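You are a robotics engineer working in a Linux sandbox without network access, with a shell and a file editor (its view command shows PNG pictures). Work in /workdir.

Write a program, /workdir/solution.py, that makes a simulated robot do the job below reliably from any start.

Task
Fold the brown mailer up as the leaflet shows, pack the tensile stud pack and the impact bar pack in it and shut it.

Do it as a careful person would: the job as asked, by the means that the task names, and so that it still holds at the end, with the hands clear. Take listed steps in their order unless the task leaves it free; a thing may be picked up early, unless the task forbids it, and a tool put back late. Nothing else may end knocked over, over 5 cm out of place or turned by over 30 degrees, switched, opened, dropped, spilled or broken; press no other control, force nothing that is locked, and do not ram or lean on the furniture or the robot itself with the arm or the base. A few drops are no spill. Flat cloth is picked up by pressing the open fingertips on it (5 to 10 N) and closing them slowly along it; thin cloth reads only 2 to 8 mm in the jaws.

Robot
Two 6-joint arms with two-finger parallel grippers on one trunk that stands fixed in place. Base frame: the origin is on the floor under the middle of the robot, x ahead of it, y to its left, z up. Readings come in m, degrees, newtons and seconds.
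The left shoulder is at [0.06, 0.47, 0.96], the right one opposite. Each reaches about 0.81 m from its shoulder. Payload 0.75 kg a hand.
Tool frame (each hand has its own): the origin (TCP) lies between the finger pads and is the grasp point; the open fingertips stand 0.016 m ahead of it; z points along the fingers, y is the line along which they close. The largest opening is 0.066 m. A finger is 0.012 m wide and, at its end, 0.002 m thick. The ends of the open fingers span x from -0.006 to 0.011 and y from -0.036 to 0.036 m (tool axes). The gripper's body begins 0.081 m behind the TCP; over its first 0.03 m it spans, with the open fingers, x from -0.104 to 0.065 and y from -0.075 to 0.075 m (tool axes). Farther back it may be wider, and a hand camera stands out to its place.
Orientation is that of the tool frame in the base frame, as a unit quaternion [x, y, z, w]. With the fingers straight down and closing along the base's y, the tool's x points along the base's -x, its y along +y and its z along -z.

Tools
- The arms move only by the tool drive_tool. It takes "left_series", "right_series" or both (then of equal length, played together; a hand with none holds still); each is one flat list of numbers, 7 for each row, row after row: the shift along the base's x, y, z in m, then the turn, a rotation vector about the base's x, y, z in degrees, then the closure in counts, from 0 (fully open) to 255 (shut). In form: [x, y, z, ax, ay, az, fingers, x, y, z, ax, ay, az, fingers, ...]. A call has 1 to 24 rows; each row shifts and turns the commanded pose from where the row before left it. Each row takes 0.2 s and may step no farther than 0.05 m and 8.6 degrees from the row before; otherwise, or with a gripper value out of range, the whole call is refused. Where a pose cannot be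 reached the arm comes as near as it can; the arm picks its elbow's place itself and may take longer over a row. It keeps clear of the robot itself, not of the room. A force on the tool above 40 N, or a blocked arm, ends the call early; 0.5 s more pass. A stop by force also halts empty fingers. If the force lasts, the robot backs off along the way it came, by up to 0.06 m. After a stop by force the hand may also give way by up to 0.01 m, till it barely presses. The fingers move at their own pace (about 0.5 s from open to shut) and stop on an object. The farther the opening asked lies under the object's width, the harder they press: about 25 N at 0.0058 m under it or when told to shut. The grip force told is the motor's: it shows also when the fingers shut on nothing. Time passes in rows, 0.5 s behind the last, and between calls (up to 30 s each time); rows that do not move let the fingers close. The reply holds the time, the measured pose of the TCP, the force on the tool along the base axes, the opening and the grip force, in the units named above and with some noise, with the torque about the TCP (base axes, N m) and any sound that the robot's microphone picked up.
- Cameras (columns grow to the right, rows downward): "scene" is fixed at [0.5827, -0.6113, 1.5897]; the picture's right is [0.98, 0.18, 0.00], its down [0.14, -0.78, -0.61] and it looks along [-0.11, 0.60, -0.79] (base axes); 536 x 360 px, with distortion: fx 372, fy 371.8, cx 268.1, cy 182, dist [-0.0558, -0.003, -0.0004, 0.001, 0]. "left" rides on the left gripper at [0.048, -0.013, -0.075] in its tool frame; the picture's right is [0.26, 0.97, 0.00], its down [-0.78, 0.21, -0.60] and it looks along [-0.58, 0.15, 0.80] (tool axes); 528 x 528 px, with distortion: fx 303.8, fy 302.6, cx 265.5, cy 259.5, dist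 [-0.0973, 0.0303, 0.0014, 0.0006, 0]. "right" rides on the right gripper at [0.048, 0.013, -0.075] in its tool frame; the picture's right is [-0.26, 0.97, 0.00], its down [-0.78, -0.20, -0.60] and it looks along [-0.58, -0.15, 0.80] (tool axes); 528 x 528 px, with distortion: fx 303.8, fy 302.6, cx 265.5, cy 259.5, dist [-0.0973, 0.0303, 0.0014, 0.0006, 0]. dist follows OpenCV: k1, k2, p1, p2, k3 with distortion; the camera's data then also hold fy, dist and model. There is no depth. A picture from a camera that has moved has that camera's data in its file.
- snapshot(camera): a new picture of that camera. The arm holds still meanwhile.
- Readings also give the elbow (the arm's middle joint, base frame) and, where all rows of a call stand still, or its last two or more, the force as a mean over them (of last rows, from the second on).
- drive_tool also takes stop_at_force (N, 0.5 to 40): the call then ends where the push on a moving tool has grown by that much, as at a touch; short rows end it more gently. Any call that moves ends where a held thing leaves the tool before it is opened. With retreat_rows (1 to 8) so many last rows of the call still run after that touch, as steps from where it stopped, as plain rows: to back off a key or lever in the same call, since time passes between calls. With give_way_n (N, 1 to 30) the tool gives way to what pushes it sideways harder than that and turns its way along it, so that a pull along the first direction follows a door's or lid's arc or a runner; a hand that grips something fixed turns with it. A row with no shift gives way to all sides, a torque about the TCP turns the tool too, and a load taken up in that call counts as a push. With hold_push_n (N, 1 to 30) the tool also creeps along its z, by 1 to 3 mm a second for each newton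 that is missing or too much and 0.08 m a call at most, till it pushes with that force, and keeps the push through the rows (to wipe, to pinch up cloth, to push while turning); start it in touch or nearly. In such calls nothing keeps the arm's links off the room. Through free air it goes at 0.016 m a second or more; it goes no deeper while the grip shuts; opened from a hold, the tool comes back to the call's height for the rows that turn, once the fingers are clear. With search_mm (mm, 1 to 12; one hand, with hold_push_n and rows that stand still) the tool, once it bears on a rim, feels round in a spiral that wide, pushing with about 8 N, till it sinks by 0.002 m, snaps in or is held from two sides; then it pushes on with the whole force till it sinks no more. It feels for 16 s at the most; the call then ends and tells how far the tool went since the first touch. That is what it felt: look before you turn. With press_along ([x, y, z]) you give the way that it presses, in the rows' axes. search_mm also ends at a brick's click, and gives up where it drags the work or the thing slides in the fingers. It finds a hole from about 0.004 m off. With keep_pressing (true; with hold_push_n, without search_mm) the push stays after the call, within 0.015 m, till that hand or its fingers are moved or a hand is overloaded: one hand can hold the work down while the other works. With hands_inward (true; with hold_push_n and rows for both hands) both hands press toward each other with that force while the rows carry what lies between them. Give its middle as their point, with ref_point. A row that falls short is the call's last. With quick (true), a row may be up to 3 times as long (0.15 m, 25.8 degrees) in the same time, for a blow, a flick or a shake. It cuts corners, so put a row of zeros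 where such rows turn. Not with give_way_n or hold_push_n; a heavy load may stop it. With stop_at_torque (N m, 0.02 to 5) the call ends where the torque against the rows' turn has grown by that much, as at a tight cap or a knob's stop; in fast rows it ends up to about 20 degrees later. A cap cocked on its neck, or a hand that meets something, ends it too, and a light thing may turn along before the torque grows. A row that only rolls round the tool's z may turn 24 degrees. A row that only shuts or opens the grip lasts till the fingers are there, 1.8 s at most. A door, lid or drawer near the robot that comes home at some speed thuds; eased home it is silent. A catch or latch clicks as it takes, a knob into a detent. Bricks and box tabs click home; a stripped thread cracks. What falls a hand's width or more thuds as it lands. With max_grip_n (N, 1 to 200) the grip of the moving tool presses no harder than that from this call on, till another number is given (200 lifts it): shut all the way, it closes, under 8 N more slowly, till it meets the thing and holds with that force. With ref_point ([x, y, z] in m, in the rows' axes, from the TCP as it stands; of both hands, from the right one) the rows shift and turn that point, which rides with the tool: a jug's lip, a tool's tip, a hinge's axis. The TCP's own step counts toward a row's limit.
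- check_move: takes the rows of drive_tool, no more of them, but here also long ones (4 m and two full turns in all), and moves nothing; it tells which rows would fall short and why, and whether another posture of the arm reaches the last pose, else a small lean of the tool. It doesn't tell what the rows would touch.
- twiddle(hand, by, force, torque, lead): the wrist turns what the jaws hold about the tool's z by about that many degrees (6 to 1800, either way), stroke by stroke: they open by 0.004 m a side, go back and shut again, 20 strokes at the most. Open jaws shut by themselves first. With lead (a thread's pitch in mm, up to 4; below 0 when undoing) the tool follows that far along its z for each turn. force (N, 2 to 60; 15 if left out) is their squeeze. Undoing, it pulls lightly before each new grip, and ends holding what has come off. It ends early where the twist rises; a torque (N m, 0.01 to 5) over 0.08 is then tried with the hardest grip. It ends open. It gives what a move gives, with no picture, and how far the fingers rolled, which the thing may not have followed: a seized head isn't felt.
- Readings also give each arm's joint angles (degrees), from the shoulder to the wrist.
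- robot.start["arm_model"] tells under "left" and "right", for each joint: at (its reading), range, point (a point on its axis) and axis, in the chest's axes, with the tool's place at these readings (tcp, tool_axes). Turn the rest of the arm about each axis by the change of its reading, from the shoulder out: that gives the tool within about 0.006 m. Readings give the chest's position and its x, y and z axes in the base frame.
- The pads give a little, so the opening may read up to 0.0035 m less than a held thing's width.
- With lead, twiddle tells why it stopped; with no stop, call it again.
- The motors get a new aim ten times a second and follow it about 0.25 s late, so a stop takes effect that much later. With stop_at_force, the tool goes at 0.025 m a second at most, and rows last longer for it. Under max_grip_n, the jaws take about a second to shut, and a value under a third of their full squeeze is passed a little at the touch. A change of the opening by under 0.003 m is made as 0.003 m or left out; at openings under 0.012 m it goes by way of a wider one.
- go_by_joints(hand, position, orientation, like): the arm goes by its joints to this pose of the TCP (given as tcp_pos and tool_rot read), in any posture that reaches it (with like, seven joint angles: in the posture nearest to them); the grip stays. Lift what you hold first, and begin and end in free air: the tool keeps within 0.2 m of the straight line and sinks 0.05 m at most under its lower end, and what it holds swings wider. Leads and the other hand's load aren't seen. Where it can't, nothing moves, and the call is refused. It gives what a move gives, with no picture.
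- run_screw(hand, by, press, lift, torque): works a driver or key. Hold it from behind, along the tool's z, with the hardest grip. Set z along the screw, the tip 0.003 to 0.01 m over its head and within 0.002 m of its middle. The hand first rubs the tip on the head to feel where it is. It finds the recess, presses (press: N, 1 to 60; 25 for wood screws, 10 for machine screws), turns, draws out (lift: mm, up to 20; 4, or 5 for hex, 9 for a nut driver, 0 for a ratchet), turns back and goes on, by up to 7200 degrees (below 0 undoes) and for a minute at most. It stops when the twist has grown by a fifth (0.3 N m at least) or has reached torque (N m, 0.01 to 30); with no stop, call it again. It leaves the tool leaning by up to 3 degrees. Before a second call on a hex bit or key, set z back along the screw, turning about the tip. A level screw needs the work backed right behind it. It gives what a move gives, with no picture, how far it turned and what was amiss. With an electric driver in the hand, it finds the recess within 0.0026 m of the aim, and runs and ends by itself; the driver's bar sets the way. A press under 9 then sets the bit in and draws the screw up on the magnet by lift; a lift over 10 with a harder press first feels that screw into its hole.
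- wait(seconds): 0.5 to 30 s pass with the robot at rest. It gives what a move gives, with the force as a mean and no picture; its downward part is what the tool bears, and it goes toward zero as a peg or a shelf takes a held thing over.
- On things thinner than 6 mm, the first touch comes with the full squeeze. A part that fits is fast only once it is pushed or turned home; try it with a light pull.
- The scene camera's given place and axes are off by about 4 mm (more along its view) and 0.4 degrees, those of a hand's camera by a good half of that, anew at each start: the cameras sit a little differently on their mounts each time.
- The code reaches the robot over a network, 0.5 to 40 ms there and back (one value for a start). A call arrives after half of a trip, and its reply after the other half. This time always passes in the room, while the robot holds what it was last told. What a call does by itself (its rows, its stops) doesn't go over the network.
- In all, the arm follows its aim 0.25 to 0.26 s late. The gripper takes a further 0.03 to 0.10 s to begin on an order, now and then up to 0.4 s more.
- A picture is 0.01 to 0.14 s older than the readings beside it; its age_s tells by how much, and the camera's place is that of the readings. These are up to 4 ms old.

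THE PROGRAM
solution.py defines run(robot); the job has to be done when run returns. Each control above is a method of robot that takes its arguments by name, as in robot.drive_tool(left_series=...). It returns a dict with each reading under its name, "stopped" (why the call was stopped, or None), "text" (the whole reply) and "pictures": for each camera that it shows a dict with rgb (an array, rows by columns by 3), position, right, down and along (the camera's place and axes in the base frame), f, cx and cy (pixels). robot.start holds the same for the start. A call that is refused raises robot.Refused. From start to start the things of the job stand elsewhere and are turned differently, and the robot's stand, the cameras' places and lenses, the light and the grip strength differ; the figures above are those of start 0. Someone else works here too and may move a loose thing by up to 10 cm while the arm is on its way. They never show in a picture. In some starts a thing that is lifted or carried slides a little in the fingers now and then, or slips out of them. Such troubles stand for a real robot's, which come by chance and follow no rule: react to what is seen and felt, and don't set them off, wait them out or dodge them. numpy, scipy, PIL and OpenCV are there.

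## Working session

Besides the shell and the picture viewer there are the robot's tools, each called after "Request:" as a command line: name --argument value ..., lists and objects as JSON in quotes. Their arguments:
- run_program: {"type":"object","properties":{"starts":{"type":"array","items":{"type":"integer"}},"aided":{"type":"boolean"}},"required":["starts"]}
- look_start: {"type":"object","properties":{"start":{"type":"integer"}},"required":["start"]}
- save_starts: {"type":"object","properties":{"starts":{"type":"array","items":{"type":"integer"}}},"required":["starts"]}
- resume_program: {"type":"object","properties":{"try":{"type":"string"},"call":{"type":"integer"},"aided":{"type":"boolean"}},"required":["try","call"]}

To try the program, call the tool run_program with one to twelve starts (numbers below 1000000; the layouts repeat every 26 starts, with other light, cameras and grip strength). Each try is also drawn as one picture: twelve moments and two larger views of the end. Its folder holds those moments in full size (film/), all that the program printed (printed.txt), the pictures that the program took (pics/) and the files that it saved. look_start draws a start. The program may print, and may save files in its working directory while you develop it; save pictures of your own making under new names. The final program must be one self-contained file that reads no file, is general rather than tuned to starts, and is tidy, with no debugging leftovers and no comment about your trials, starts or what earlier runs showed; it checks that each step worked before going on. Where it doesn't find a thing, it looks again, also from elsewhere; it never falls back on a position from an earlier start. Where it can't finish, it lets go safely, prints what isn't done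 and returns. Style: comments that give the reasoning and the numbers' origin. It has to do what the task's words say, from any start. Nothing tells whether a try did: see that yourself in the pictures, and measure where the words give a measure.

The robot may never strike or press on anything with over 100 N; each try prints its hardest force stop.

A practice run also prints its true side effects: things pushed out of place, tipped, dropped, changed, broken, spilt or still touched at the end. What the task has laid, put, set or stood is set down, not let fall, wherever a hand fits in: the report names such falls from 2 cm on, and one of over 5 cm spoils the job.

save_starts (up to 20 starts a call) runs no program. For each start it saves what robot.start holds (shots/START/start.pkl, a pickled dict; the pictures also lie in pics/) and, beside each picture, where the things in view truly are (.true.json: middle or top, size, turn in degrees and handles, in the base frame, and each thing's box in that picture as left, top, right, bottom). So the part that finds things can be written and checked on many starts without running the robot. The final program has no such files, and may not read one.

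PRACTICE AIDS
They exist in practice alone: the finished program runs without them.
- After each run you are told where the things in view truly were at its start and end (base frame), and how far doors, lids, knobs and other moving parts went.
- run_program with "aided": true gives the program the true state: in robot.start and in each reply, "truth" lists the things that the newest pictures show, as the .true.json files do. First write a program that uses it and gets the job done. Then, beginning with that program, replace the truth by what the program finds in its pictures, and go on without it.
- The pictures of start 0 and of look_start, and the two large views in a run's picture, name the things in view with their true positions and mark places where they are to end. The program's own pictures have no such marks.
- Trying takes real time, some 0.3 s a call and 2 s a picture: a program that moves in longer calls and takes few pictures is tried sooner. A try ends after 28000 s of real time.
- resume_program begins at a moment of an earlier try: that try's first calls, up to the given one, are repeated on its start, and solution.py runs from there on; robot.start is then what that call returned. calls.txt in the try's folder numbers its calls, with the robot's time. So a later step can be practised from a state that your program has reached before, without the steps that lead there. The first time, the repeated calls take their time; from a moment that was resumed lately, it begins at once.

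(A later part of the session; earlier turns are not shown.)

```bash
cd /workdir && cat dev/see.py dev/look.py
```

```text
def border(poly,step,hole=False):
    """points along a polygon's sides, and their outward normals"""
    poly=np.asarray(poly,float); sg=np.sign(cv2.contourArea(poly.astype(np.float32),True))*(-1 if hole else 1); out=[]
    for a,b in zip(poly,np.roll(poly,-1,0)):
        t=unit(b-a); k=max(1,round(np.linalg.norm(b-a)/step)); out+=[(*(a+(b-a)*(i+.5)/k),0,sg*t[1],-sg*t[0],0) for i in range(k)]
    return np.array(out)
def blank_outline():
    E=[np.c_[e,np.full(len(e),i)] for i,p in enumerate(PANELS.values()) for e in[border(p['poly'],5)]]+[np.c_[e,np.zeros(len(e))] for p in SLOTS for e in[border(p,5,True)]]; E=np.vstack(E)
    E=E[~((abs(E[:,0])>221)&(abs(abs(E[:,1])-32.5)<15))]; return E[:,:3],E[:,3:6],E[:,6].astype(int)
OUTLINE=blank_outline(); SHEET=np.full((700,700),-1,np.int32)
for i_,p_ in [*enumerate(p['poly'] for p in PANELS.values()),*((-1,p) for p in SLOTS)]: cv2.fillPoly(SHEET,[np.round(p_+350).astype(np.int32)],i_)
def lineage(n): return [] if n=='base' else [n]+lineage(PANELS[n]['parent'])
MOVES=np.array([[h in lineage(n) for h in HINGES] for n in NAMES])
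def first_hit(T,eye,D):
    """the nearest panel along each ray, and the multiple of D at which it is met"""
    o=np.einsum('pji,pj->pi',T[:,:3,:3],eye-T[:,:3,3]); d=D@T[:,:3,:3]; t=-o[:,2:]/np.where(abs(d[...,2])<1e-9,1e-9,d[...,2]); uv=np.clip(o[:,None,:2]+t[...,None]*d[...,:2]+350.5,0,699).astype(int)
    t=np.where((t>0)&(SHEET[uv[...,1],uv[...,0]]==np.arange(len(T))[:,None]),t,np.inf); return t.argmin(0),t.min(0)
def finger_mask(cam,mount,w):
    """the pixels that the hand's own fingers leave free"""
    m=np.ones((528,528),np.uint8); E=np.array([(x,y,z) for z,xs,t in((17,(-1,10.5),3),(-12,(-13,16),14),(-48,(-28,24),28),(-75,(-28,24),28)) for x in xs for y in(-1,t)])
    P=(E[:,None,None]+(E-E[:,None])[:,:,None]*np.linspace(0,1,9)[:,None]).reshape(-1,3)+EY*w/2
    for sy in(1,-1):
        Q=ap(inv(mount),P*(1,sy,1)); Q=Q[Q[:,2]>.5*np.hypot(Q[:,0],Q[:,1])]; cv2.fillConvexPoly(m,cv2.convexHull(cam.px(ap(cam.T,Q)).astype(np.int32)),0)
    return cv2.erode(m,np.ones((15,15),np.uint8))
def hue_of(C,tint): return C@tint/(C.mean(-1)+8)
class Outline:
    def likeness(s,inside,outside): return (hue_of(inside,s.tint)-hue_of(outside,s.tint))/s.contrast
class Shape(Outline):
    """a flat rectangle that stands out by its tint, a mix of red, green and blue that is higher inside than outside"""
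    hinges=()
    def __init__(s,size,tint,contrast,T=np.eye(4),lift=0.):
        E=border(np.array([(-1,-1),(1,-1),(1,1),(-1,1)])*size[:2]/2,max(2.5,size[1]/20)); s.P=E[:,:3]+EZ*lift; s.N=E[:,3:]; s.T=T; s.tint=np.array(tint,np.float32); s.contrast=contrast; s.ang={}
    def edges(s,cam,only=None): return ap(s.T,s.P),s.N@s.T[:3,:3].T,np.ones(len(s.P),bool),np.zeros((len(s.P),0,3))
class Label(Shape):
    """a pack's white label on its coloured top"""
    def likeness(s,inside,outside): return np.minimum(np.log((inside.min(-1)+8)/(outside.min(-1)+8))/.5,-hue_of(outside,s.tint)/.3)
class Mailer(Outline):
    hinges=HINGES; tint=np.array([1,-.5,-.5],np.float32); contrast=.16; hidden=()
    def __init__(s,T,ang): s.T=T; s.ang=ang
    def edges(s,cam,only=None):
        """the visible panel edges: points, outward directions square to the line of sight, whether they are on the silhouette, and their motion per degree of each hinge"""
        T=np.array(list(panel_poses(s.T,s.ang).values())); P,N,k=OUTLINE; eye=cam.T[:3,3]
        i=MOVES[k,HINGES.index(only)] if only else ~MOVES[:,[HINGES.index(n) for n in s.hidden]].any(1)[k]; P,N,k=P[i],N[i],k[i]
        R=T[k,:3,:3]; P=np.einsum('nij,nj->ni',R,P)+T[k,:3,3]; N=np.einsum('nij,nj->ni',R,N); up=R[:,:,2]; D=P-eye; far=np.linalg.norm(D,axis=1); out=np.cross(np.cross(N,up),D); out/=np.linalg.norm(out,axis=1)[:,None]+1e-9
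        out*=np.sign((out*N).sum(1))[:,None]; gap=np.maximum(3,2.5*far/cam.K[0,0])[:,None]; (a,ta),(c,tc)=first_hit(T,eye,D-out*gap),first_hit(T,eye,D+out*gap); rim=np.isinf(tc)
        alike=abs((T[c,:3,2]*up).sum(1))>.94; ok=(a==k)&np.isfinite(ta)&(rim|(((tc-1)*far>-6)&~(alike&((tc-1)*far<12))))
        P=P+up*np.sign((out*up).sum(1))[:,None]*THICK/2; axis=np.einsum('hij,hj->hi',T[1:,:3,:3],[PANELS[h]['axis'] for h in HINGES]); at=np.array([ap(t,PANELS[h]['at']) for t,h in zip(T[1:],HINGES)])
        return P[ok],out[ok],rim[ok],np.cross(axis,P[ok,None]-at)*np.radians(MOVES[k[ok]][...,None]*1.)
def smooth(cam):
    if not hasattr(cam,'soft'): cam.soft=cv2.GaussianBlur(cam.rgb.astype(np.float32),(0,0),.7)
    return cam.soft
def in_view(cam,P):
    u=cam.px(P); ok=(u>4).all(-1)&(u<np.array(cam.size)-5).all(-1)&((P-cam.T[:3,3])@cam.T[:3,2]>20)&(P[...,0]>165)
    if cam.free is not None: v=np.clip(u,0,527).astype(int); ok&=cam.free[v[...,1],v[...,0]]>0
    return ok
def sights(shape,cam,only=None):
    """the edges that the camera sees: where, which way is outward in the picture, and pixels outward for each mm of motion"""
    P,N,rim,J=shape.edges(cam,only); ok=in_view(cam,P)
    if len(cam.arms):
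        D=P-cam.T[:3,3]; far=np.linalg.norm(D,axis=1)[:,None]; C=cam.arms[:,:3]-cam.T[:3,3]; t=D@C.T/far; ok&=~((t>0)&(t<far)&((C*C).sum(1)-t*t<cam.arms[:,3]**2)).any(1)
    P,N,rim,J=P[ok],N[ok],rim[ok],J[ok]
    if not len(P): return None
    u=cam.px(P); G=np.stack([cam.px(P+e)-u for e in np.eye(3)],1); along=np.cross(N,shape.T[:3,2] if not shape.hinges else P-cam.T[:3,3]); t=np.einsum('ni,nij->nj',along,G); n=t[:,::-1]*(1,-1)/(np.linalg.norm(t,axis=1)[:,None]+1e-9)
    n*=np.sign(np.einsum('ni,nij,nj->n',N,G,n))[:,None]; g=np.einsum('nij,nj->ni',G,n)
    return dict(u=u,n=n,rim=rim,J=np.c_[g,np.radians(np.cross(P-shape.T[:3,3],g)),np.einsum('nhi,ni->nh',J,g)])
def profiles(shape,cam,span,only=None):
    """looks across each edge, span pixels either way: how much like an edge each place is (0 to 1), and how steep"""
    m=sights(shape,cam,only)
    if m is None: return None
    rim=m['rim'][:,None]; o=np.arange(-span-2.5,span+2.51,.5); C=samp(smooth(cam),m['u'][:,None]+o[:,None]*m['n'][:,None]); L=C.mean(2)+8; tint=C@shape.tint; hue=tint/L
    like=np.where(rim,(hue[:,:-10]-hue[:,10:])/shape.contrast,abs(np.log(L[:,1:-9]/L[:,9:-1]))/.2*(np.minimum(hue[:,:-10],hue[:,10:])>.08))
    steep=np.where(rim,tint[:,4:-6]-tint[:,6:-4],abs(L[:,4:-6]-L[:,6:-4]))/np.maximum(L[:,:-10],L[:,10:])
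    return dict(m,o=o[5:-5],like=np.clip(like,0,1),steep=steep)
def matches(shape,cam,span):
    m=profiles(shape,cam,span)
    if m is None: return None
    g=m['steep']*(m['like']>.5); k=(g*(1-.5*(m['o']/span)**2)).argmax(1); i=np.arange(len(k)); j=np.clip(k,1,g.shape[1]-2); a,b,c=(m['steep'][i,j+d] for d in(-1,0,1))
    m['d']=m['o'][j]+.5*np.clip((a-c)/(2*(a-2*b+c)-1e-9),-1,1); m['ok']=g[i,k]>0; return m
def refine(shape,cams,sigma,spans,loose={}):
    """moves the shape (sigma: spread of x, y, z and the three turns) and its hinges (loose) onto the edges in the pictures; returns the share of edges met"""
    S=np.r_[sigma,[loose.get(h,1e-3) for h in shape.hinges]]+1e-3; x=np.zeros(len(S)); M=[]
    for span in spans:
        M=[m for m in(matches(shape,c,span) for c in cams) if m]
        if not M: shape.count=shape.seen=0; return 0.
        get=lambda k:np.concatenate([m[k] for m in M]); J,d,ok=get('J'),get('d'),get('ok'); w0=ok*np.where(get('rim'),1,.4)/max(1,span/4)**2/4
        dx=np.zeros(len(S))
        for k in range(6):
            w=w0/(1+((d-J@dx)/max(.6,span/(2+k)))**2); H=(J.T*w)@J+np.diag(S**-2); dx=np.linalg.solve(H,(J.T*w)@d-x/S**2)
        x+=dx; shape.T=pose(rot(dx[3:6])@shape.T[:3,:3],shape.T[:3,3]+dx[:3]); shape.ang.update({h:shape.ang[h]+v for h,v in zip(shape.hinges,dx[6:])})
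    e=d-J@dx; shape.met=ok&(abs(e)<1.5); shape.M=M; shape.cov=np.linalg.inv(H); shape.spread=np.sqrt(np.diag(shape.cov)); rim=get('rim'); shape.count=(shape.met&rim).sum(); shape.seen=rim.sum(); return shape.count/max(rim.sum(),20)
def support(shape,cams,only=None,span=1.):
    M=[m for m in(profiles(shape,c,span,only) for c in cams) if m]
    return sum((np.minimum(m['like'],np.clip(m['steep']/np.where(m['rim'],.035,.04)[:,None],0,1)).max(1)-.4).sum() for m in M)
def scan(shape,cams,hinge,lo,hi,step=2.,spread=25.):
    """tries a hinge through a range of angles and keeps the one that the pictures bear out best"""
    t0=shape.ang[hinge]; A=np.arange(lo,hi+.1,step); S=[]
    for t in A: shape.ang[hinge]=t; S.append(support(shape,cams,hinge)-((t-t0)/spread)**2)
    shape.ang[hinge]=A[np.argmax(S)]; return max(S)
def scores(shape,cam,T,margin,most):
    """how well the shape's silhouette, as the camera sees it now, fits the picture at each of the poses T"""
    P,N,rim,_=shape.edges(cam); i=np.where(rim)[0]; i=i[np.linspace(0,len(i)-1,min(most,len(i))).astype(int)]; Q=ap(inv(shape.T),np.stack([P[i]-N[i]*margin,P[i]+N[i]*margin])); S=[]
    for t in np.array_split(T,len(T)//1500+1):
        W=Q.reshape(-1,3)@np.swapaxes(t[:,:3,:3],1,2)+t[:,None,:3,3]; v=samp(smooth(cam),cam.px(W)).reshape(len(t),2,-1,3); ok=in_view(cam,W).reshape(len(t),2,-1).all(1)
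        S.append((np.clip(shape.likeness(v[:,0],v[:,1]),-.5,1)*ok).mean(1))
    return np.concatenate(S)
def search(shape,cam,X,margin,most=160):
    """tries the shape at each row (x, y, yaw) of X"""
    T=np.tile(shape.T,(len(X),1,1)); T[:,:3,:3]=spin(EZ,X[:,2]); T[:,:2,3]=X[:,:2]; S=scores(shape,cam,T,margin,most); shape.T=T[S.argmax()]; return S.max()
def grid(*R): return np.stack(np.meshgrid(*[np.arange(*r) for r in R]),-1).reshape(-1,len(R)).astype(float)
def flat(xy,yaw=3.): return (xy,xy,0,0,0,yaw)
def flat_blank(T): return Mailer(T.copy(),dict.fromkeys(HINGES,0.))
def near(T,xy,step,turn,dturn): return grid((-xy,xy+.1,step),(-xy,xy+.1,step),(-turn,turn+.1,dturn))+(*T[:2,3],yaw_of(T))
def sight_blank(cam,B):
    """the flat blank as a camera of uncertain aim sees it"""
    turns=grid((-10.5,11,1.5),(-10.5,11,1.5),(-12,13,3)); R=Rot.from_rotvec(turns@cam.T[:3,:3].T,degrees=True).as_matrix(); eye=cam.T[:3,3]
    T=np.tile(B,(len(R),1,1)); T[:,:3,:3]=R@B[:3,:3]; T[:,:3,3]=eye+R@(B[:3,3]-eye); S=scores(flat_blank(B),cam,T,8,140)
    for _ in range(4):
        i=S.argmax(); M=flat_blank(T[i]); M.cam=cam; S[(abs(turns-turns[i])<(3.1,3.1,6.1)).all(1)]=-1
        if refine(M,[cam],(20,20,20,4,4,4),(18,12,9,6,4,3,2,2))>.7 and M.count>60: return M
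SIGMA=np.r_[1,1,1,3,3,3,2.5,2.5,2.5,.25,.25,.25,4,4,3,.35,.35]
def calibrate(arms,views,B,spread=(30,30,10,3)):
    """joint offsets, camera mounts and stands of both arms, and the blank's pose, that agree best with all the views"""
    W=[np.linalg.inv(np.linalg.cholesky(M.cov[:6,:6]+np.diag([.4,.4,.4,.1,.1,.1])**2)) for M in views]; n=len(SIGMA)
    def unpack(x): return {h:(v[:6],pose(rot(v[9:12]),v[6:9])@arms[h].HE,pose(p=v[12:15])@about(SH[h],(*v[15:],0))) for h,v in zip(HANDS,(x[:n],x[n:2*n]))},pose(rot(EZ*x[-1])@B[:3,:3],B[:3,3]+x[-4:-1])
    def misfit(x):
        A,X=unpack(x); out=[]
        for M,w in zip(views,W):
            h=M.cam.name; off,mount,stand=A[h]; T=M.cam.T@inv(stand@arms[h].told.fk(M.cam.q+off)@mount)@X; out.append(w@np.r_[(T-M.T)[:3,3],rv(T[:3,:3]@M.T[:3,:3].T)])
        return np.r_[np.concatenate(out),x/np.r_[SIGMA,SIGMA,spread]]
    x=least_squares(misfit,np.zeros(2*n+4),loss='soft_l1',f_scale=2.).x; return *unpack(x),np.linalg.norm(misfit(x)[:6*len(views)].reshape(-1,6),axis=1)
VIEWS=all_orientations(66,11,30); USE_TRUTH=False; RECORD=True
def view_poses(b,h,target,far,floor=80,avoid=None):
    """tool poses from which the camera sees the target in the part of its picture that the fingers leave free, with joint angles and cost"""
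    a=b.A[h]; T=np.concatenate([At(target,VIEWS,pt=ap(a.HE,unit((0,-.3,1))*d)).T for d in far]); T=T[T[:,2,3]>b.B0[2,3]+floor]
    m,q,k=margins(b,h,T,66,card(b.B0,b.ang),avoid=avoid,keep=np.zeros(len(T))); m['body']=np.minimum(m['body'],m['finger'])-20; return T[k],q,penalty(m)
def view_cost(b,cam,focus):
    """how uncertain this view leaves the mailer's pose and the hinges in focus"""
    m=sights(Mailer(b.B0,b.ang),cam)
    if m is None: return 99.
    J=m['J'][:,[0,1,5]+[6+HINGES.index(n) for n in focus]]; var=np.diag(np.linalg.inv((J.T*np.where(m['rim'],1,.2)/9)@J+np.eye(J.shape[1])/25)); return np.log1p(var/np.r_[.3,.3,.05,[.5]*len(focus)])@np.r_[1,1,1,[3]*len(focus)]
def home(b,h,focus=()):
    """the hand waits on its own side, jaws open, looking at the mailer"""
    a=b.A[h]; T,q,c=view_poses(b,h,ap(b.B0,(0,25,35)),(300,370),110); c=c+np.linalg.norm(T[:,:3,3]-PARK[h][:3,3],axis=1)/40+(abs(q-a.qd)*[1,1,1,1,1,.7]).max(1)/50; eyes=(T@a.HE)[:,:3,3]; picks=[]; left=c.copy()
    for _ in range(12):
        i=left.argmin(); picks.append((c[i]+view_cost(b,b.eye(h,T[i]),focus),i)); left[np.linalg.norm(eyes-eyes[i],axis=1)<50]+=3; left[i]=np.inf
    travel(b,h,T[min(picks)[1]],66)
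def track(M,cams,ranges={},loose={},slack=10,either=()):
    """fits the mailer to the pictures; the hinges in ranges may be anywhere within theirs"""
    M.hidden=[n for n in ranges if not either]+[n for e in either for n in e]; refine(M,cams,flat(slack,slack/3),(9,6,4,3),loose); M.hidden=[]
    def borne_out(e): M.ang.update(e); return support(M,cams,next(iter(e)),2.5)
    if either: S=[borne_out(e) for e in either]; log('   either',np.round(S)); M.ang.update(either[np.argmax(S)])
    if either and np.argmax(S): ranges={**ranges,**{n:(t-24,t+24) for n,t in either[np.argmax(S)].items() if n[:3]!='top'}}
    for n in HINGES:
        if n in ranges: scan(M,cams,n,*ranges[n])
    return refine(M,cams,flat(3,1),(4,3,2,2),{**loose,**dict.fromkeys(ranges,5.)})
def glance(b,h):
    """makes sure that the mailer still lies where it was seen"""
    cams=[b.snap(h),b.snap('scene')]; M=Mailer(b.B0.copy(),dict(b.ang)); share=refine(M,cams,flat(4,1.5),(5,3,2),dict.fromkeys(HINGES,1.)); D=inv(b.B0)@M.T
    log(b.n,'glance %.2f'%share,M.count,M.seen,D[:2,3].round(1),round(yaw_of(D),1)); need(M.seen<40 or (share>.3 and np.linalg.norm(D[:2,3])<5 and abs(yaw_of(D))<2.5))
def look(b,hands=HANDS,move=True,slack=10,focus=(),loose={},either=(),**ranges):
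    if move:
        for h in hands: home(b,h,[*ranges,*focus])
    b.take(b.r.wait(seconds=.5)); cams=[b.snap(c) for c in(*hands,'scene')]; M=Mailer(b.B0.copy(),dict(b.ang))
    loose={**{n:2. for n in HINGES if not(n[-1] in b.latched and n[:4]!='wing')},**loose}
    if RECORD: dump((cams,b.B0,b.ang,ranges,loose,slack,b.truth and b.B(),b.true),f'look_{b.n}.pkl')
    if slack>10: search(M,cams[-1],near(M.T,slack,6,slack*.6,3),6)
    share=track(M,cams,ranges,loose,either=either)
    if share<.68:
        log('lost',round(share,2)); options=[(share,M)]; wide={**{n:(min(b.ang[n],0)-24,100,3) for n in HINGES if b.ang[n]>4 or n in ranges or n=='lid'},**{n:r for n,r in ranges.items() if r[1]>100}}
        for far in(0,130):
            M=Mailer(b.B0.copy(),dict(b.ang)); far and search(M,cams[-1],near(M.T,far,8,48,4),7); M.T,M.ang=M.T.copy(),dict(M.ang); N=copy.deepcopy(M)
            if far: options.append((track(M,cams,ranges,loose,either=either),M))
            if not b.latched: options.append((track(N,cams,wide,loose)-.05,N))
        share,M=max(options,key=lambda o:o[0]); log('  options',[round(o[0],2) for o in options])
    if b.truth: D=inv(b.B())@M.T; log(b.n,'look %.2f'%share,M.count,'err',D[:2,3].round(1),round(yaw_of(D),1),{n:(round(b.true[n]),round(M.ang[n]-b.true[n])) for n in HINGES if n in ranges or abs(M.ang[n]-b.true[n])>3})
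    else: log(b.n,'look %.2f'%share,M.count,M.T[:2,3].round(1),round(yaw_of(M.T),1),{n:round(M.ang[n]) for n in HINGES if n in ranges or abs(M.ang[n]-b.ang[n])>2})
    if b.truth and USE_TRUTH:
        bad=[n for n in HINGES if abs(M.ang[n]-b.true[n])>7 and not(n[-1] in b.latched and n[:4]!='wing')]; far=np.linalg.norm(D[:2,3])>4 or abs(yaw_of(D))>2
        if bad or far: log('RESCUE',bad,far)
        b.ang={**M.ang,**{n:b.true[n] for n in bad}}; b.B0=b.B() if far else M.T
    else: b.B0,b.ang=M.T,M.ang
def find_blank(cam,z):
    M=flat_blank(pose(rot(-45*EZ),(330,100,z))); score=search(M,cam,grid((190,480,11),(-60,330,11),(-130,50,4)),9); return M.T if score>.4 and refine(M,[cam],flat(20),(5,3,2,2))>.4 else None
def board_shape(T): return Shape(V(150,200),(.6,.4,-1),.16,T@pose(p=-EZ*4))
def find_surroundings(b,cam):
    z=b.B0[2,3]; mat=Shape(V(400,400),(-.5,1,-.5),.12,pose(p=(0,0,z-1.4))); search(mat,cam,near(b.B0,200,10,0,1)*[1,1,0]+[0,0,-45],9,80); search(mat,cam,near(mat.T,20,5,15,3),7,80); refine(mat,[cam],flat(20),(4,3,2))
    board=board_shape(pose(p=(0,0,z+10.6))); X=grid((270,490,8),(-190,90,8),(0,180,6)); X[:,:2]=ap(mat.T,X*[1,1,0])[:,:2]; score=search(board,cam,X,8,60); refine(board,[cam],flat(20),(4,3,2))
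    surroundings(b,mat.T,board.T@pose(p=EZ*4)); log('mat',mat.T[:2,3].round(),round(yaw_of(mat.T)),'board %.2f'%score,board.T[:2,3].round(),round(yaw_of(board.T)))
def see_board(b,cam):
    """the board is loose, so its place is checked whenever a hand's camera has most of it in view"""
    board=board_shape(b.board); share=refine(board,[cam],flat(8),(12,8,5,3,2))
    if board.seen<40: return
    if share<.5: share=(search(board,cam,near(b.board,120,6,36,4),6,60)>.45)*refine(board,[cam],flat(8),(8,5,3,2))
    log('  board %.2f'%share,board.seen,(board.T-b.board)[:2,3].round(1),board.spread[[0,1,5]].round(1))
    if share>.6 and board.spread[:2].max()<1: surroundings(b,b.mat,board.T@pose(p=EZ*4))
def calibration_views(b,h,n=9):
    """views that differ as much as they can in the joints' angles, in a handy order"""
    T,q,c=view_poses(b,h,ap(b.B0,(-30 if h=='left' else 30,30,0)),(200,260,320),65); c=c+(over(abs(q[:,3]),0,100)+over(q[:,2],0,138)+over(q[:,1],-12,99))/3; D=(T@b.A[h].HE)[:,:3,3]-b.B0[:3,3]; c=c+over(D[:,2]/np.linalg.norm(D,axis=1),.45,1)*50+over(T[:,0,3],190,999)/5; ok=c<c.min()+3; T,q=T[ok],q[ok]; u=q/[25,20,25,40,30,80]; gap=np.linalg.norm(u-u.mean(0),axis=1); picks=[]
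    while len(picks)<n and gap.max()>0:
        i=gap.argmax(); m=sights(flat_blank(b.B0),b.eye(h,T[i])); d=np.linalg.norm(u-u[i],axis=1)
        if m and len(m['u'])>130: picks.append(i); gap=np.minimum(gap,d)
        else: gap[d<.4]=0
    at=b.A[h].qd
    while picks: i=min(picks,key=lambda i:abs(q[i]-at).max()); picks.remove(i); at=q[i]; yield T[i]
def survey(b):
    b.B0=place(330,100,-45); b.sync('left'); b.sync('right'); b.go(**PARK)
    for attempt in range(3):
        cam=b.snap('scene'); B=find_blank(cam,b.B0[2,3]); need(B is not None); b.B0=B; find_surroundings(b,cam); views=[]
        for h in HANDS:
            for T in calibration_views(b,h):
                try: travel(b,h,T,66,60)
                except Stop: continue
                b.take(b.r.wait(seconds=.5)); M=sight_blank(b.snap(h),B)
                if M: views.append(M)
            travel(b,h,PARK[h],66,60)
        cam=b.snap('scene'); M=flat_blank(B); share=refine(M,[cam],flat(3,1),(3,2)); log('views',len(views),'unmoved %.2f'%share,(M.T-B)[:2,3])
        if share>.4 and np.linalg.norm((M.T-B)[:2,3])<3 and all(sum(v.cam.name==h for v in views)>5 for h in HANDS): break
    else: raise Stop()
    known=False; fit,X,e=calibrate(b.A,views,b.B(),(.1,.1,.1,.05)) if known else calibrate(b.A,views,B)
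    if e.max()>6: fit,X,e=calibrate(b.A,[v for v,x in zip(views,e) if x<6],X,*[(.1,.1,.1,.05)]*bool(known))
    log('cal',np.sort(e)[[len(e)//2,-2,-1]].round(1),X[:3,3].round(1),round(yaw_of(X),1),b.truth and (X-b.B())[:3,3].round(1))
    if RECORD: dump((views,b.A,B,b.truth and b.B()),'cal.pkl')
    for h,a in b.A.items(): a.off,a.HE,stand=fit[h]; a.ch=a.told.moved(stand); log('  ',h,a.off.round(1),(ap(stand,SH[h])-SH[h]).round(1),rv(stand[:3,:3]).round(1))
    b.B0=X; refine(M,[cam],(10,10,10,.4,.4,1),(3,2,2)); b.scene=X@inv(M.T)@b.scene; cam.T=b.scene@cam.T0; find_surroundings(b,cam)
```

```bash
cd /workdir && cat dev/packs.py dev/dry.py dev/off.py
```

```text
KINDS={'tensile stud pack':(V(110,42,17),V(98.5,30.7),(.65,-1,.35)),'impact bar pack':(V(62,48,17),V(55.8,35.3),(.35,.65,-1))}; PADS=V(4.5,0,11)
class Pack:
    packed=handy=False; moves=pushes=0
    def __init__(s,name,T): s.name=name; s.size=KINDS[name][0]; s.T=T; s.seen=False
    def near_end(s):
        """the pack as it is grasped off its middle, towards the robot"""
        c=copy.copy(s); d=min(s.size[0]/2-16,20); c.T=s.T@pose(p=-EX*d*np.sign(s.T[:3,0]@(s.T[:3,3]-SH['right']))); c.size=s.size+EX*2*d; return c
    def label(s,T=None): return Label(*KINDS[s.name][1:],.3,(s.T if T is None else T).copy(),8.5)
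    @property
    def points(s): return np.stack(np.meshgrid(*[np.linspace(-d/2,d/2,int(d/9)+2) for d in s.size]),-1).reshape(-1,3)
    @property
    def cloud(s): return ap(s.T,s.points)
    @property
    def solid(s): return s.T,s.size/2
def yaw_of(T): return np.degrees(np.arctan2(T[1,0],T[0,0]))
def wrap(a,span=360): return (a+span/2)%span-span/2
LEANS=range(-50,51,5)
def grasp_turn(l,t,f): return rot(EX*t)@rot(EY*l)@frame(-EZ,EY*f)
def standing(b): return [b.things['leaflet']]
def lying(b): return [b.things['board']]+[P.solid for P in b.packs if P.seen and not P.packed]
def finger_room(pack,other):
    """the least room beside the middle of the pack's long sides"""
    P=ap(pack.T,[(x,s*pack.size[1]/2,0) for x in(-12,0,12) for s in(1,-1)]); return min([99]+[gap_box(P,o.T,o.size/2+EZ*99,0).min() for o in other if not o.packed])
def carry_way(b,pack,goal,via,high,gape=66):
    """pick the pack, carry it level at the height high by way of via, and set it on goal; poses are in the base frame"""
    d=wrap(yaw_of(goal)-yaw_of(pack.T),180); C=[((l,t,f),d+k) for l in LEANS for t in(-8,-4,0,4,8) for f in(1,-1) for k in(-180,0,180) if abs(d+k)<200]; w=pack.size[1]
    A=rot(EZ*yaw_of(pack.T)); R0=np.array([A@grasp_turn(*g) for g,_ in C]); R1=np.array([A@grasp_turn(g[0],0,g[2]) for g,_ in C]); turn=np.array([t for _,t in C])
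    l,t=np.array([g[:2] for g,_ in C]).T; cost=(l/25)**2+(t/4)**2+(turn/150)**2
    def at(p,R,w,**k): return At(p,R,w,PADS,B=I4,things=standing(b),**k)
    p=pack.T[:3,3]+np.outer(abs(t)/8,EZ*1.5)-EZ*.5; q=goal[:3,3]-EZ*.5; up=lambda p,z:p*[1,1,0]+EZ*z; R2=spin(EZ,turn)@R1
    S=[at(p,R0,66,back=75),at(p,R0,66,back=30),at(p,R0,gape,cost=cost),at(p+EZ*min(25,high-pack.T[2,3]),R0,w)]
    S+=[at(up(p+(via-p)*u,high),spin(EZ,turn*max(u-.2,0)/.8)@R1,w) for u in(.2,.4,.6,.8,1)]
    return S+[at(up(q,high),R2,w),at(q+EZ*8,R2,w),at(q,R2,w+7),at(q+EZ*24,R2,w+7)]
def overhang(R,n,depth):
    """how far shut fingers, their lowest corner depth under an edge, reach along -n from their tip at the height of that edge"""
    C=R@(CORNERS-TIP).T; D=R@np.array([(u,v,-1) for u in(-.42,.27) for v in(-.39,.39)]).T; low=C[:,2].min(1); rise=(low+depth)[:,None]-C[:,2]
    return np.where(rise>0,-np.minimum(n@C,n@C+(n@D)*rise/np.maximum(D[:,2],.15)),-99).max(1),low
class Nudge:
    """a push on one side of a pack near a corner; it turns the pack about a point beyond its middle"""
    def __init__(s,pack,k,side,end,angle):
        s.pack=pack; s.angle=angle; p=pack.T[:3,3]; s.n=pack.T[:3,k]*side; u=pack.T[:3,1-k]*end; arm=pack.size[1-k]/2-11; radius=.5*np.hypot(*pack.size[:2])
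        s.point=p+u*arm+s.n*pack.size[k]/2+EZ*pack.size[2]/2; s.centre=p-u*radius**2/arm; s.axis=np.cross(s.n,u)
    def X(s,share=1.): return about(s.centre,s.axis*s.angle*share)
    @property
    def result(s): return s.X()@s.pack.T
    def way(s,b): return push_way(b,s.point,s.n,s.X,10,2)
def push_way(b,point,normal,motion,deepest,down):
    R=ANY[ANY[:,2,2]<-np.cos(np.radians(62))]
    def at(share,gap=0,up=0):
        X=motion(share); n=X[:3,:3]@normal; depth=np.interp(R[:,:,2]@n,(.4,.8),(deepest,5)); out,low=overhang(R,n,depth)
        return At(ap(X,point)+np.outer(out+gap,n)+np.outer(up-depth-low,EZ),R,B=I4,things=standing(b),cost=(1+R[:,2,2])*3,f=b.B0[:3,:3].T@(-down*EZ-1.5*n)*(gap==0))
    return [at(0,1,55),at(0,4,16),at(0,4),*[at(u) for u in(0,.25,.5,.75,1)],at(1,3,16),at(1,1,55)]
def grasp_costs(b,p,yaw,things,tilts=(0,)):
    """cost of each lean and flip of the grasp, for packs lying at these places"""
    G=np.array([grasp_turn(l,t,f) for l in LEANS for f in(1,-1) for t in tilts]); R=spin(EZ,np.asarray(yaw,float))[:,None]@G; T=np.tile(I4,(*R.shape[:2],1,1)); T[...,:3,:3]=R; T[...,:3,3]=p[:,None]-R@PADS+EZ*10
    T=T.reshape(-1,4,4); c=np.full(len(T),999.); i=np.where(Reach(b.R.ch)(T)[3]>15)[0]
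    if len(i): c[i]=penalty(margins(b,'right',T[i],66,(),(),(),None,things)[0])
    return (c.reshape(len(p),-1,len(tilts))+(np.array(tilts)/4)**2).min(2)+np.repeat((np.array(LEANS)/35)**2,2)
def free_places(b,pack,p,yaw,solids):
    """which of these places have room for the pack, wholly on the board or wholly off it, and its height there"""
    C=pack.points; C=C[C[:,2]>5]; C=C@np.swapaxes(spin(EZ,np.asarray(yaw,float)),1,2)+p[:,None]; tall=lambda T,h:gap_box(C,T,h+EZ*99,0).min(1)
    on=(abs(ap(inv(b.board),p)[:,:2])<V(75,100)-20).all(1); ok=on|(tall(b.board,V(75,100,0))>8); m=ap(inv(b.mat),p)
    return ok&(m[:,1]>-215)&(m[:,1]<100)&(m[:,0]<560)&np.all([tall(*s)>0 for s in solids],0),np.where(on,756.5,np.where((abs(m[:,:2])<200).all(1),748.5,746.5))
def box_solids(b): return [] if b.ang['back']<60 else [(b.B0,V(100,63,60)),(b.B0@pose(rot(EX*(b.ang['back']+b.ang['lid'])),[0,62,59])@pose(p=[0,86,0]),V(137,86,2))]
def lane(pack):
    """the room that the hand needs where it has to lean far to reach a pack"""
    d=(SH['right']-pack.T[:3,3])*[1,1,0]; far=np.interp(beyond_reach(pack.T),(-50,-20),(0,1)); return pose(frame(EZ,d),pack.T[:3,3]+unit(d)*70*far),V(45,80,0)*far
def as_built(b):
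    """the scene as it will be when the packs go in"""
    if len(b.latched)==2: return b
    c=copy.copy(b); c.B0=place(378,51,-85); c.ang={**dict.fromkeys(HINGES,90.),'lid':-20.,'tuck':0.,'wingL':0.,'wingR':0.}; return c
def regrasp_place(b,pack,goal,other):
    """places that the pack can be carried to now, and from which it can later be carried on to its goal"""
    later=as_built(b); p=np.array([(x,y,752.) for x in range(380,641,20) for y in range(-380,-59,20)]); p=p[np.linalg.norm((p-SH['right'])[:,:2],axis=1)<640]; yaw=np.tile(np.arange(0,180,20.),len(p)); p=np.repeat(p,9,0)
    keep=[(b.B0,V(125,85,0))] if later is b else [(b.B0,V(245,145,0)),(later.B0,V(255,95,0))]; keep.append((later.B0@pose(p=EY*130),V(150,110,0)))
    ok,z=free_places(b,pack,p,yaw,keep+[s for o in other for s in((o.T,o.size/2+V(8,22,0)),lane(o))]); p[:,2]=z; p,yaw=p[ok],yaw[ok]
    if not len(p): return []
    c=np.concatenate([grasp_costs(b,p[i],yaw[i],box_solids(later)) for i in np.array_split(np.arange(len(p)),len(p)//150+1)]); c0=grasp_costs(b,pack.T[None,:3,3],[yaw_of(pack.T)],box_solids(b),(-8,-4,0,4,8))[0]
    both=lambda u:np.minimum((c+u).min(1),(c+u[::-1]).min(1)); total=both(c0)+np.minimum(both(goal),40)+np.linalg.norm(p-pack.T[:3,3],axis=1)/60; out=[]
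    while len(out)<6 and total.min()<130:
        i=total.argmin(); out.append(pose(rot(EZ*yaw[i]),p[i])); total[i]=999; total+=3*(abs(yaw-yaw[i])<1)
    return out
def goal_costs(b,pack,goal,other):
    R=np.array([rot(EZ*yaw_of(goal))@grasp_turn(l,0,f) for l in LEANS for f in(1,-1)]); T=At(goal[:3,3],R,pt=PADS).T
    return penalty(margins(b,'right',T,pack.size[1]+7,np.vstack([card(b.B0,b.ang),*[o.cloud for o in other]]),(),(),None,())[0])
def beyond_reach(T):
    """by how much a pack lies too far out to be grasped; the hand reaches farthest where it can lean along the pack"""
    d=(T[:3,3]-SH['right'])*[1,1,0]; return np.linalg.norm(d)+120*(unit(d)@T[:3,1])**2-728
def best_nudge(b,pack,other):
    options=[]; best=None
    def trouble(T):
        moved=copy.copy(pack); moved.T=T; return max(beyond_reach(T),-60)+2*max(np.linalg.norm((T[:3,3]-SH['right'])[:2])-700,0)+sum(3*max(24-finger_room(p,[q]),0) for o in other if not o.packed for p,q in((moved,o),(o,moved)))
    for N in(Nudge(pack,k,side,end,a) for k in(0,1) for side in(1,-1) for end in(1,-1) for a in(12,22,32,45)):
        T=N.result; ok,z=free_places(b,pack,T[None,:3,3],[yaw_of(T)],[(b.B0,V(110,70,0))]); bump=max([0]+[-gap_box(ap(N.X(u),pack.cloud),*o.solid,0).min() for o in other for u in(.5,1)])
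        if trouble(T)<trouble(pack.T)-8: options.append((trouble(T)+N.angle/4+2*bump+100*(not ok[0] or abs(z[0]-T[2,3])>5),N))
    for c,N in sorted(options,key=lambda o:o[0]):
        if best and c>best[0]: break
        W=plan(b,'right',N.way(b),turn=15,strict=False,avoid=(),extra=[o.cloud for o in other])
        c+=b.last/3+25*(b.last>100)
        if not best or c<best[0]: best=(c,b.last,N,W,b.low)
    return best and best[1:]
def choose_move(b,pack,goal,other):
    """the next thing to do so that the pack gets to its goal in the box"""
    later=as_built(b); goal=later.B0@goal
    def carrying(b,P,G,via,high,rest):
        room=finger_room(P,rest); W=plan(b,'right',carry_way(b,P,G,via,high,66 if room>25 else P.size[1]+10),same=True,strict=False,avoid=(),extra=[o.cloud for o in rest]); return b.last+200*(room<10),b.low,W
    def packing(P): return carrying(later,P,goal,ap(later.B0,[190,-20,0]),b.B0[2,3]+85,other if later is b or pack is b.packs[0] else [])
    def aside(pack,rest,wish,then):
        P=pack.near_end() if beyond_reach(pack.T)>-5 else pack; options=[]
        for G in regrasp_place(b,P,wish-wish.min(),rest):
            c,low,W=carrying(b,P,G,G[:3,3],max(G[2,3],pack.T[2,3])+24,rest)
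            if c>80: continue
            moved=copy.copy(pack); moved.T=G; options.append((then(moved),('aside',pack,W,G,c,low)))
            if options[-1][0]<45: break
        return min(options,key=lambda o:o[0],default=(999,None))
    c,low,W=packing(pack); direct=('in',pack,W,goal,c,low)
    if c<(70 if later is b else 45) or (pack.moves>1 and c<100): return direct
    after,move=aside(pack,other,goal_costs(later,pack,goal,other),lambda P:packing(P)[0])
    if after<min(c-10,100): return move
    if c<100: return direct
    crowded=finger_room(pack,other)<10; push=best_nudge(b,pack,other) if crowded or beyond_reach(pack.T)>-60 else None
    if crowded: push=min(filter(None,(push,best_nudge(b,other[0],[pack]))),key=lambda p:p[0],default=None)
    if (not push or push[0]>100) and not other[0].packed and other[0].moves<2 and np.linalg.norm((pack.T-other[0].T)[:3,3])<160:
        clear=aside(other[0],[pack],np.zeros(2*len(LEANS)),lambda P:0)[1]
        if clear: return clear
    if push and push[0]<200: return 'nudge',push[1].pack,push[2],push[1].result,push[0],push[3]
    return move or direct
# plans a whole job for ideal arms: python dry.py LAYOUT...
exec(open('/workdir/dev/off.py').read())
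LOG=[]
def log(*a): LOG.append(' '.join(map(str,a)))
def drive(s,aims,**k):
    for h in aims: a=s.A[h]; a.q=a.qd.copy()
    return {}
Bot.drive=drive; Bot.take=Bot.snap=Bot.say=Bot.sync=Bot.mark=Hand.dwell=Arm.learn=lambda *a,**k:None; Fake.wait=lambda *a,**k:None
def look(b,hands=HANDS,**k):
    for h in hands: a=b.A[h]; a.q=a.qd=Reach(a.ch)(PARK[h][None])[0][0]; a.g=0; a.f=O
def glance(*a): pass
def clicked(b): return True
def see_pack(b,P): P.seen=True; P.T[2,3]=rest_height(b,P.T[:3,3]); look(b,['right'])
def in_hand(b,P): b.R.w=P.size[1]; return True
def pinch(*a): pass
for n in map(int,sys.argv[1:]):
    LOG.clear(); t=time.time(); b=bot(n%26); B,packs,T=world(b,n%26); look(b); rng=np.random.default_rng(n); X=pose(p=[*rng.normal(0,4,2),0]); b.B0=X@B; surroundings(b,X@b.mat,X@b.board); b.board0=b.board
    b.packs=[Pack(k,X@pose(rot(EZ*T[k]['yaw']),p)) for k,p in zip(KINDS,packs)]
    for P in b.packs: P.seen=True
    try: job(b,os.environ.get('LAST','')); end='ok'
    except Exception: end='STOPPED '+' '.join(w.split()[-1] for w in where()[-3:])
    open(f'/tmp/dry/{n}.txt','w').write('\n'.join(LOG)); out=[]
    for l in LOG:
        w=l.split()
        if w[0]=='plan' and int(w[3])>60 or w[0]=='front' and int(w[2])>70: out.append(':'.join(w[1:4]))
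        if w[0]=='move' and w[1] in('in','aside','nudge','drag'): out.append(f'{w[1]}-{w[2][0]}{w[5]}')
        if w[0]=='room': out.append('room'+w[1])
        if w[0]=='FAILED': out.append('FAIL('+l.split("in ")[-2].split("'")[0]+')')
    print(n,end,round(time.time()-t),*out,flush=True)
# offline helper: b = Bot on a saved start without a robot
import sys,pickle,json,os,time,numpy as np
os.makedirs('/tmp/dry',exist_ok=True); os.chdir('/tmp/dry')
for f in('geo','bot','plan2','ops','see','look','packs','stage','job'): exec(open(f'/workdir/dev/{f}.py').read())
def log(*a): print(*a)
class Fake: pass
def bot(n=4):
    r=Fake(); r.start=pickle.load(open(f'/workdir/shots/{n}/start.pkl','rb')); b=Bot(r); b.ang={n:0. for n in HINGES}
    for h,a in b.A.items(): a.qd=Reach(a.ch)(PARK[h][None])[0][0]
    return b
def show(W):
    for w in W:
        z=-w.R[:,2]; print('   ',w.p.round(),'lean',round(np.degrees(np.arccos(z[2]))),'az',round(np.degrees(np.arctan2(z[1],z[0]))),'camx',w.R[:,0].round(1),'q',w.q.round(),w.low)
def truth(n):
    T={t['name']:t for t in json.load(open(f'/workdir/shots/{n}/pics/000_scene.true.json'))['things']}; m=T['brown mailer']
    return place(m['centre'][0]*1000,m['centre'][1]*1000,m['yaw']),[np.array(T[k]['centre'])*1000 for k in('tensile stud pack','impact bar pack')],T
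def cost(b,h,S,**k): plan(b,h,S,'',avoid=(),strict=False,**k); return round(b.last)
def world(b,n):
    B,packs,T=truth(n); b.B0=B; surroundings(b,pickle.load(open('/workdir/dev/mats.pkl','rb'))[n%26],(lambda x,y,a:pose(rot(EZ*a),[x,y,752]))(*pickle.load(open('/workdir/dev/boards.pkl','rb'))[n%26])); b.board0=b.board; return B,packs,T
```

```bash
cd /workdir && awk '/===== tuck 0/{p=1} p' runs/109_start148/log.txt | cut -c1-210 | head -90
```

```text
===== tuck 0
plan tuck right 7 {'finger': 4}
plan corner right 7 {'finger': 5}
plan stop left 1 {}
854 glance 0.92 296 323 [0.2 0.2] 0.1
855 stop w=0 l tip [-4.9 72.4 42.1] err [0.1 2.  2.1] P [-0.7 -1.  -0.2] raw 16 4 box [ 4. -1. -0.] -85.0 0 wingL=87.7 wingR=87.7 lid=47.3 back=91.3 tuck=0.7
860 pinched w=2 r tip [ 67.7 -51.1 159.1] err [0.7 1.2 1. ] P [ 1.5 -1.3  0.4] raw 10 8 box [ 4. -1. -0.] -85.0 0 wingL=87.7 wingR=87.7 lid=46.6 back=91.3 tuck=1.2
862 bent w=4 r tip [ 64.5 -52.6 113.8] err [-2.5 -4.3 -0.6] P [-0.   1.1  1.1] raw 9 10 box [ 2.  1. -0.] -85.0 0 wingL=87.8 wingR=87.8 lid=49.5 back=91.2 tuck=81.7
871 look 0.99 343 err [-4.9  1. ] -0.2 {'lid': (47, 1), 'tuck': (49, -1)}
872 stop w=0 l tip [-3.7 72.2 41.2] err [1.3 1.8 1.2] P [ 0.4  0.3 -0.5] raw 15 4 box [ 5. -1. -0.] -85.0 0 wingL=87.7 wingR=87.7 lid=46.7 back=91.2 tuck=49.4
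MARK creased call 872 t 1700
plan corner right 11 {'finger': 5}
875 corner0 0.0 0 w=42 r tip [ -0.6 -54.7 133.5] err [-0.6  1.3  2.2] P [-0.8  0.4 -2.9] raw 16 16 box [ 5. -1. -0.] -85.0 0 wingL=87.7 wingR=87.7 lid=46.5 back=91.3 tuck=57.5
876 corner1 0.0 0 w=42 r tip [ -0.7 -53.5 118.1] err [-0.7 -1.2 -1.3] P [-4.3  4.6 -6. ] raw 13 14 box [ 5. -1. -0.] -85.0 0 wingL=87.8 wingR=87.8 lid=49.5 back=91.3 tuck=79.7
877 corner2 0.0 0 w=43 r tip [ -0.7 -43.7 109.3] err [-0.7  1.2 -1. ] P [ 0.6  3.3 -0.4] raw 16 14 box [ 5. -1. -0.] -85.0 0 wingL=87.8 wingR=87.8 lid=49.8 back=91.3 tuck=108.0
878 corner3 0.0 0 w=43 r tip [ -0.8 -38.7 110.4] err [-0.8 -0.2  2.6] P [2.  3.2 4. ] raw 8 21 box [ 4. -2. -0.] -85.0 0 wingL=87.8 wingR=87.8 lid=48.4 back=91.3 tuck=116.1
879 corner4 0.0 0 w=42 r tip [ -1.6 -38.1 105.1] err [-1.6  5.7 11.9] P [-1.5  3.3 -4.5] raw 11 15 box [ 4. -2. -0.] -85.0 0 wingL=87.8 wingR=87.8 lid=48.3 back=91.3 tuck=120.8
880 corner5 0.0 0 w=43 r tip [ -0.4 -43.2  91.2] err [-0.4  2.8  5.3] P [ 0.2  1.7 -4.8] raw 14 12 box [ 5. -4. -0.] -84.0 0 wingL=88.0 wingR=88.0 lid=54.9 back=91.3 tuck=123.2
881 corner6 0.0 0 w=43 r tip [  0.6 -44.7  81.2] err [0.6 3.9 2.8] P [-1.5  2.1 -7.1] raw 12 13 box [ 5. -4. -0.] -84.0 0 wingL=88.1 wingR=88.1 lid=59.7 back=91.3 tuck=125.5
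882 corner7 0.0 0 w=43 r tip [  0.7 -46.7  70.4] err [ 0.7  5.3 -0.2] P [ 1.4 -0.5 -4.8] raw 9 14 box [ 5. -5. -0.] -84.0 0 wingL=88.3 wingR=88.3 lid=65.7 back=91.3 tuck=124.9
883 corner8 0.0 0 w=43 r tip [  2.4 -49.2  63.3] err [ 2.4  5.2 -1.3] P [ 4.2 -3.3 -0.5] raw 4 14 box [ 6. -6. -0.] -84.0 0 wingL=88.4 wingR=88.4 lid=70.3 back=91.3 tuck=125.1
884 corner9 0.0 0 w=43 r tip [  3.2 -51.3  62.6] err [ 3.2  4.7 -0.1] P [ 0.9 -2.5  0. ] raw 4 14 box [ 6. -6. -0.] -84.0 0 wingL=88.4 wingR=88.4 lid=70.5 back=91.3 tuck=122.8
886 dwelt w=43 r tip [  3.6 -52.9  62.9] err [3.6 3.1 0.3] P [ 0.4 -1.9 -0.7] raw 5 8 box [ 6. -8. -0.] -84.0 0 wingL=88.4 wingR=88.4 lid=70.2 back=91.3 tuck=122.1
STOP 887 stopped in row 4 (right hand): the held thing left the tool; 0 6 [array([ 0., -0.,  0.]), array([1., 3., 2.])]
  off aim right [ 3.  0. -3.] 0.9 lost
  off aim left [-4.  0.  1.] 0.2 lost
898 look 0.99 469 err [-5.1  0.6] 0.2 {'lid': (56, 1), 'tuck': (70, -1)}
MARK tuck call 898 t 1749
===== tuck 1
plan tuck right 18 {'table': 4, 'finger': 4}
plan corner right 7 {'finger': 4}
plan stop left 0 {}
903 glance 0.98 289 294 [0.4 0.2] -0.1
904 stop w=0 l tip [-5.1 72.6 40.3] err [-0.1  2.2  0.3] P [ 0.1 -0.3  1.3] raw 15 7 box [ 5. -1. -0.] -83.0 0 wingL=88.0 wingR=88.0 lid=55.9 back=91.2 tuck=69.8
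909 pinched w=2 r tip [ 66.4 -64.9 106.5] err [-0.6  0.2  1.7] P [ 1.6 -0.8 -0.6] raw 10 7 box [ 4. -2. -0.] -83.0 0 wingL=88.0 wingR=88.0 lid=55.0 back=91.3 tuck=69.6
911 bent w=2 r tip [ 67.3 -38.5 133.6] err [ 0.3 -3.6 -1.9] P [-2.7  2.2 -0.7] raw 10 8 box [ 5. -2. -0.] -82.0 0 wingL=86.2 wingR=86.2 lid=36.9 back=91.2 tuck=89.4
920 look 0.99 343 err [-4.9  1.7] -0.2 {'lid': (47, 1), 'tuck': (59, -1)}
921 stop w=0 l tip [-4.6 71.4 41.9] err [0.4 1.  1.9] P [ 0.2 -0.  -0.5] raw 15 5 box [ 5. -2. -0.] -82.0 0 wingL=87.7 wingR=87.7 lid=47.1 back=91.1 tuck=58.7
MARK creased call 921 t 1797
plan corner right 6 {'finger': 4}
927 corner0 0.0 0 w=42 r tip [  0.1 -54.6 128.2] err [0.1 0.  1.5] P [-0.4  0.7 -2.1] raw 11 18 box [ 5. -2. -0.] -82.0 0 wingL=87.7 wingR=87.7 lid=46.9 back=91.1 tuck=67.8
928 corner1 0.0 0 w=42 r tip [ -0.1 -49.2 117.3] err [-0.1  1.7  0. ] P [ 1.1  0.7 -1.3] raw 11 6 box [ 5. -2. -0.] -82.0 0 wingL=87.7 wingR=87.7 lid=47.9 back=91.1 tuck=91.1
929 corner2 0.0 0 w=42 r tip [  0.7 -45.5 110.3] err [ 0.7 -0.7  0.3] P [ 1.4  2.5 -1.7] raw 14 16 box [ 5. -2. -0.] -82.0 0 wingL=87.8 wingR=87.8 lid=49.5 back=91.1 tuck=104.5
930 corner3 0.0 0 w=43 r tip [  0.7 -39.9 108.1] err [ 0.7 -1.4  0.6] P [0.9 3.5 2.5] raw 12 14 box [ 5. -2. -0.] -82.0 0 wingL=87.8 wingR=87.8 lid=49.4 back=91.1 tuck=116.7
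931 corner4 0.0 0 w=42 r tip [  0.5 -39.4 100.4] err [0.5 4.2 6.9] P [-0.2  2.6 -2.9] raw 11 17 box [ 5. -2. -0.] -82.0 0 wingL=87.8 wingR=87.8 lid=49.9 back=91.1 tuck=121.0
932 corner5 0.0 0 w=42 r tip [  0.5 -41.9  91.5] err [0.5 3.9 5.4] P [-0.3  1.7 -6. ] raw 8 14 box [ 5. -3. -0.] -82.0 0 wingL=87.9 wingR=87.9 lid=54.6 back=91.1 tuck=121.9
933 corner6 0.0 0 w=43 r tip [  0.6 -46.7  79.6] err [0.6 1.7 1. ] P [ 1.4  0.4 -4.9] raw 4 14 box [ 5. -3. -0.] -82.0 0 wingL=88.2 wingR=88.2 lid=62.3 back=91.3 tuck=120.3
934 corner7 0.0 0 w=44 r tip [  2.  -49.7  69.6] err [ 2.   2.2 -1.3] P [ 3.4 -1.6 -0.5] raw 6 16 box [ 6. -3. -0.] -82.0 0 wingL=88.4 wingR=88.4 lid=67.9 back=91.3 tuck=119.0
935 corner8 0.0 0 w=43 r tip [  2.7 -52.8  66.6] err [2.7 1.6 1.7] P [ 1.5 -0.8 -0.7] raw 11 15 box [ 6. -4. -0.] -82.0 0 wingL=88.4 wingR=88.4 lid=69.3 back=91.3 tuck=114.7
936 corner9 0.0 0 w=43 r tip [  2.4 -53.8  65. ] err [2.4 2.1 2. ] P [ 2.  -1.9  1.7] raw 9 11 box [ 6. -4. -0.] -82.0 0 wingL=88.4 wingR=88.4 lid=70.3 back=91.3 tuck=113.1
938 dwelt w=43 r tip [  2.4 -55.2  66.1] err [2.4 0.6 3.1] P [ 0.9 -0.7 -0.9] raw 6 4 box [ 6. -4. -0.] -82.0 0 wingL=88.4 wingR=88.4 lid=69.7 back=91.3 tuck=110.4
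STOP 939 stopped in row 4 (right hand): the held thing left the tool; 0 6 [array([-1., -1., -0.]), array([ 1.,  3., -0.])]
  off aim right [-1. -1. -4.] 0.4 lost
  off aim left [-2. -0. -2.] 0.7 lost
949 look 0.91 400 err [-4.1  1.4] 0.4 {'lid': (68, 0), 'tuck': (103, -35)}
MARK tuck call 949 t 1844
===== tuck 2
position close [(365, 65, -82)]
move right 1221 {'finger': -11} [365.  65.] -82
FAILED line 1265, in position line 735, in move_box line 742, in need
959 look 0.92 421 err [-4.3  1.6] 0.4 {'tuck': (103, -32)}
MARK tuck call 959 t 1854
===== tuck 3
position close [(365, 65, -82)]
move right 1206 {'finger': -11} [365.  65.] -82
FAILED line 1265, in position line 735, in move_box line 742, in need
969 look 0.94 410 err [-3.9  1.3] 0.5 {'tuck': (103, -31)}
GAVE UP tuck {'tuck': 103, 'lid': 68, 'front': 90, 'back': 91}
STOPPED line 1315, in main line 1296, in job line 1285, in step line 742, in need
```

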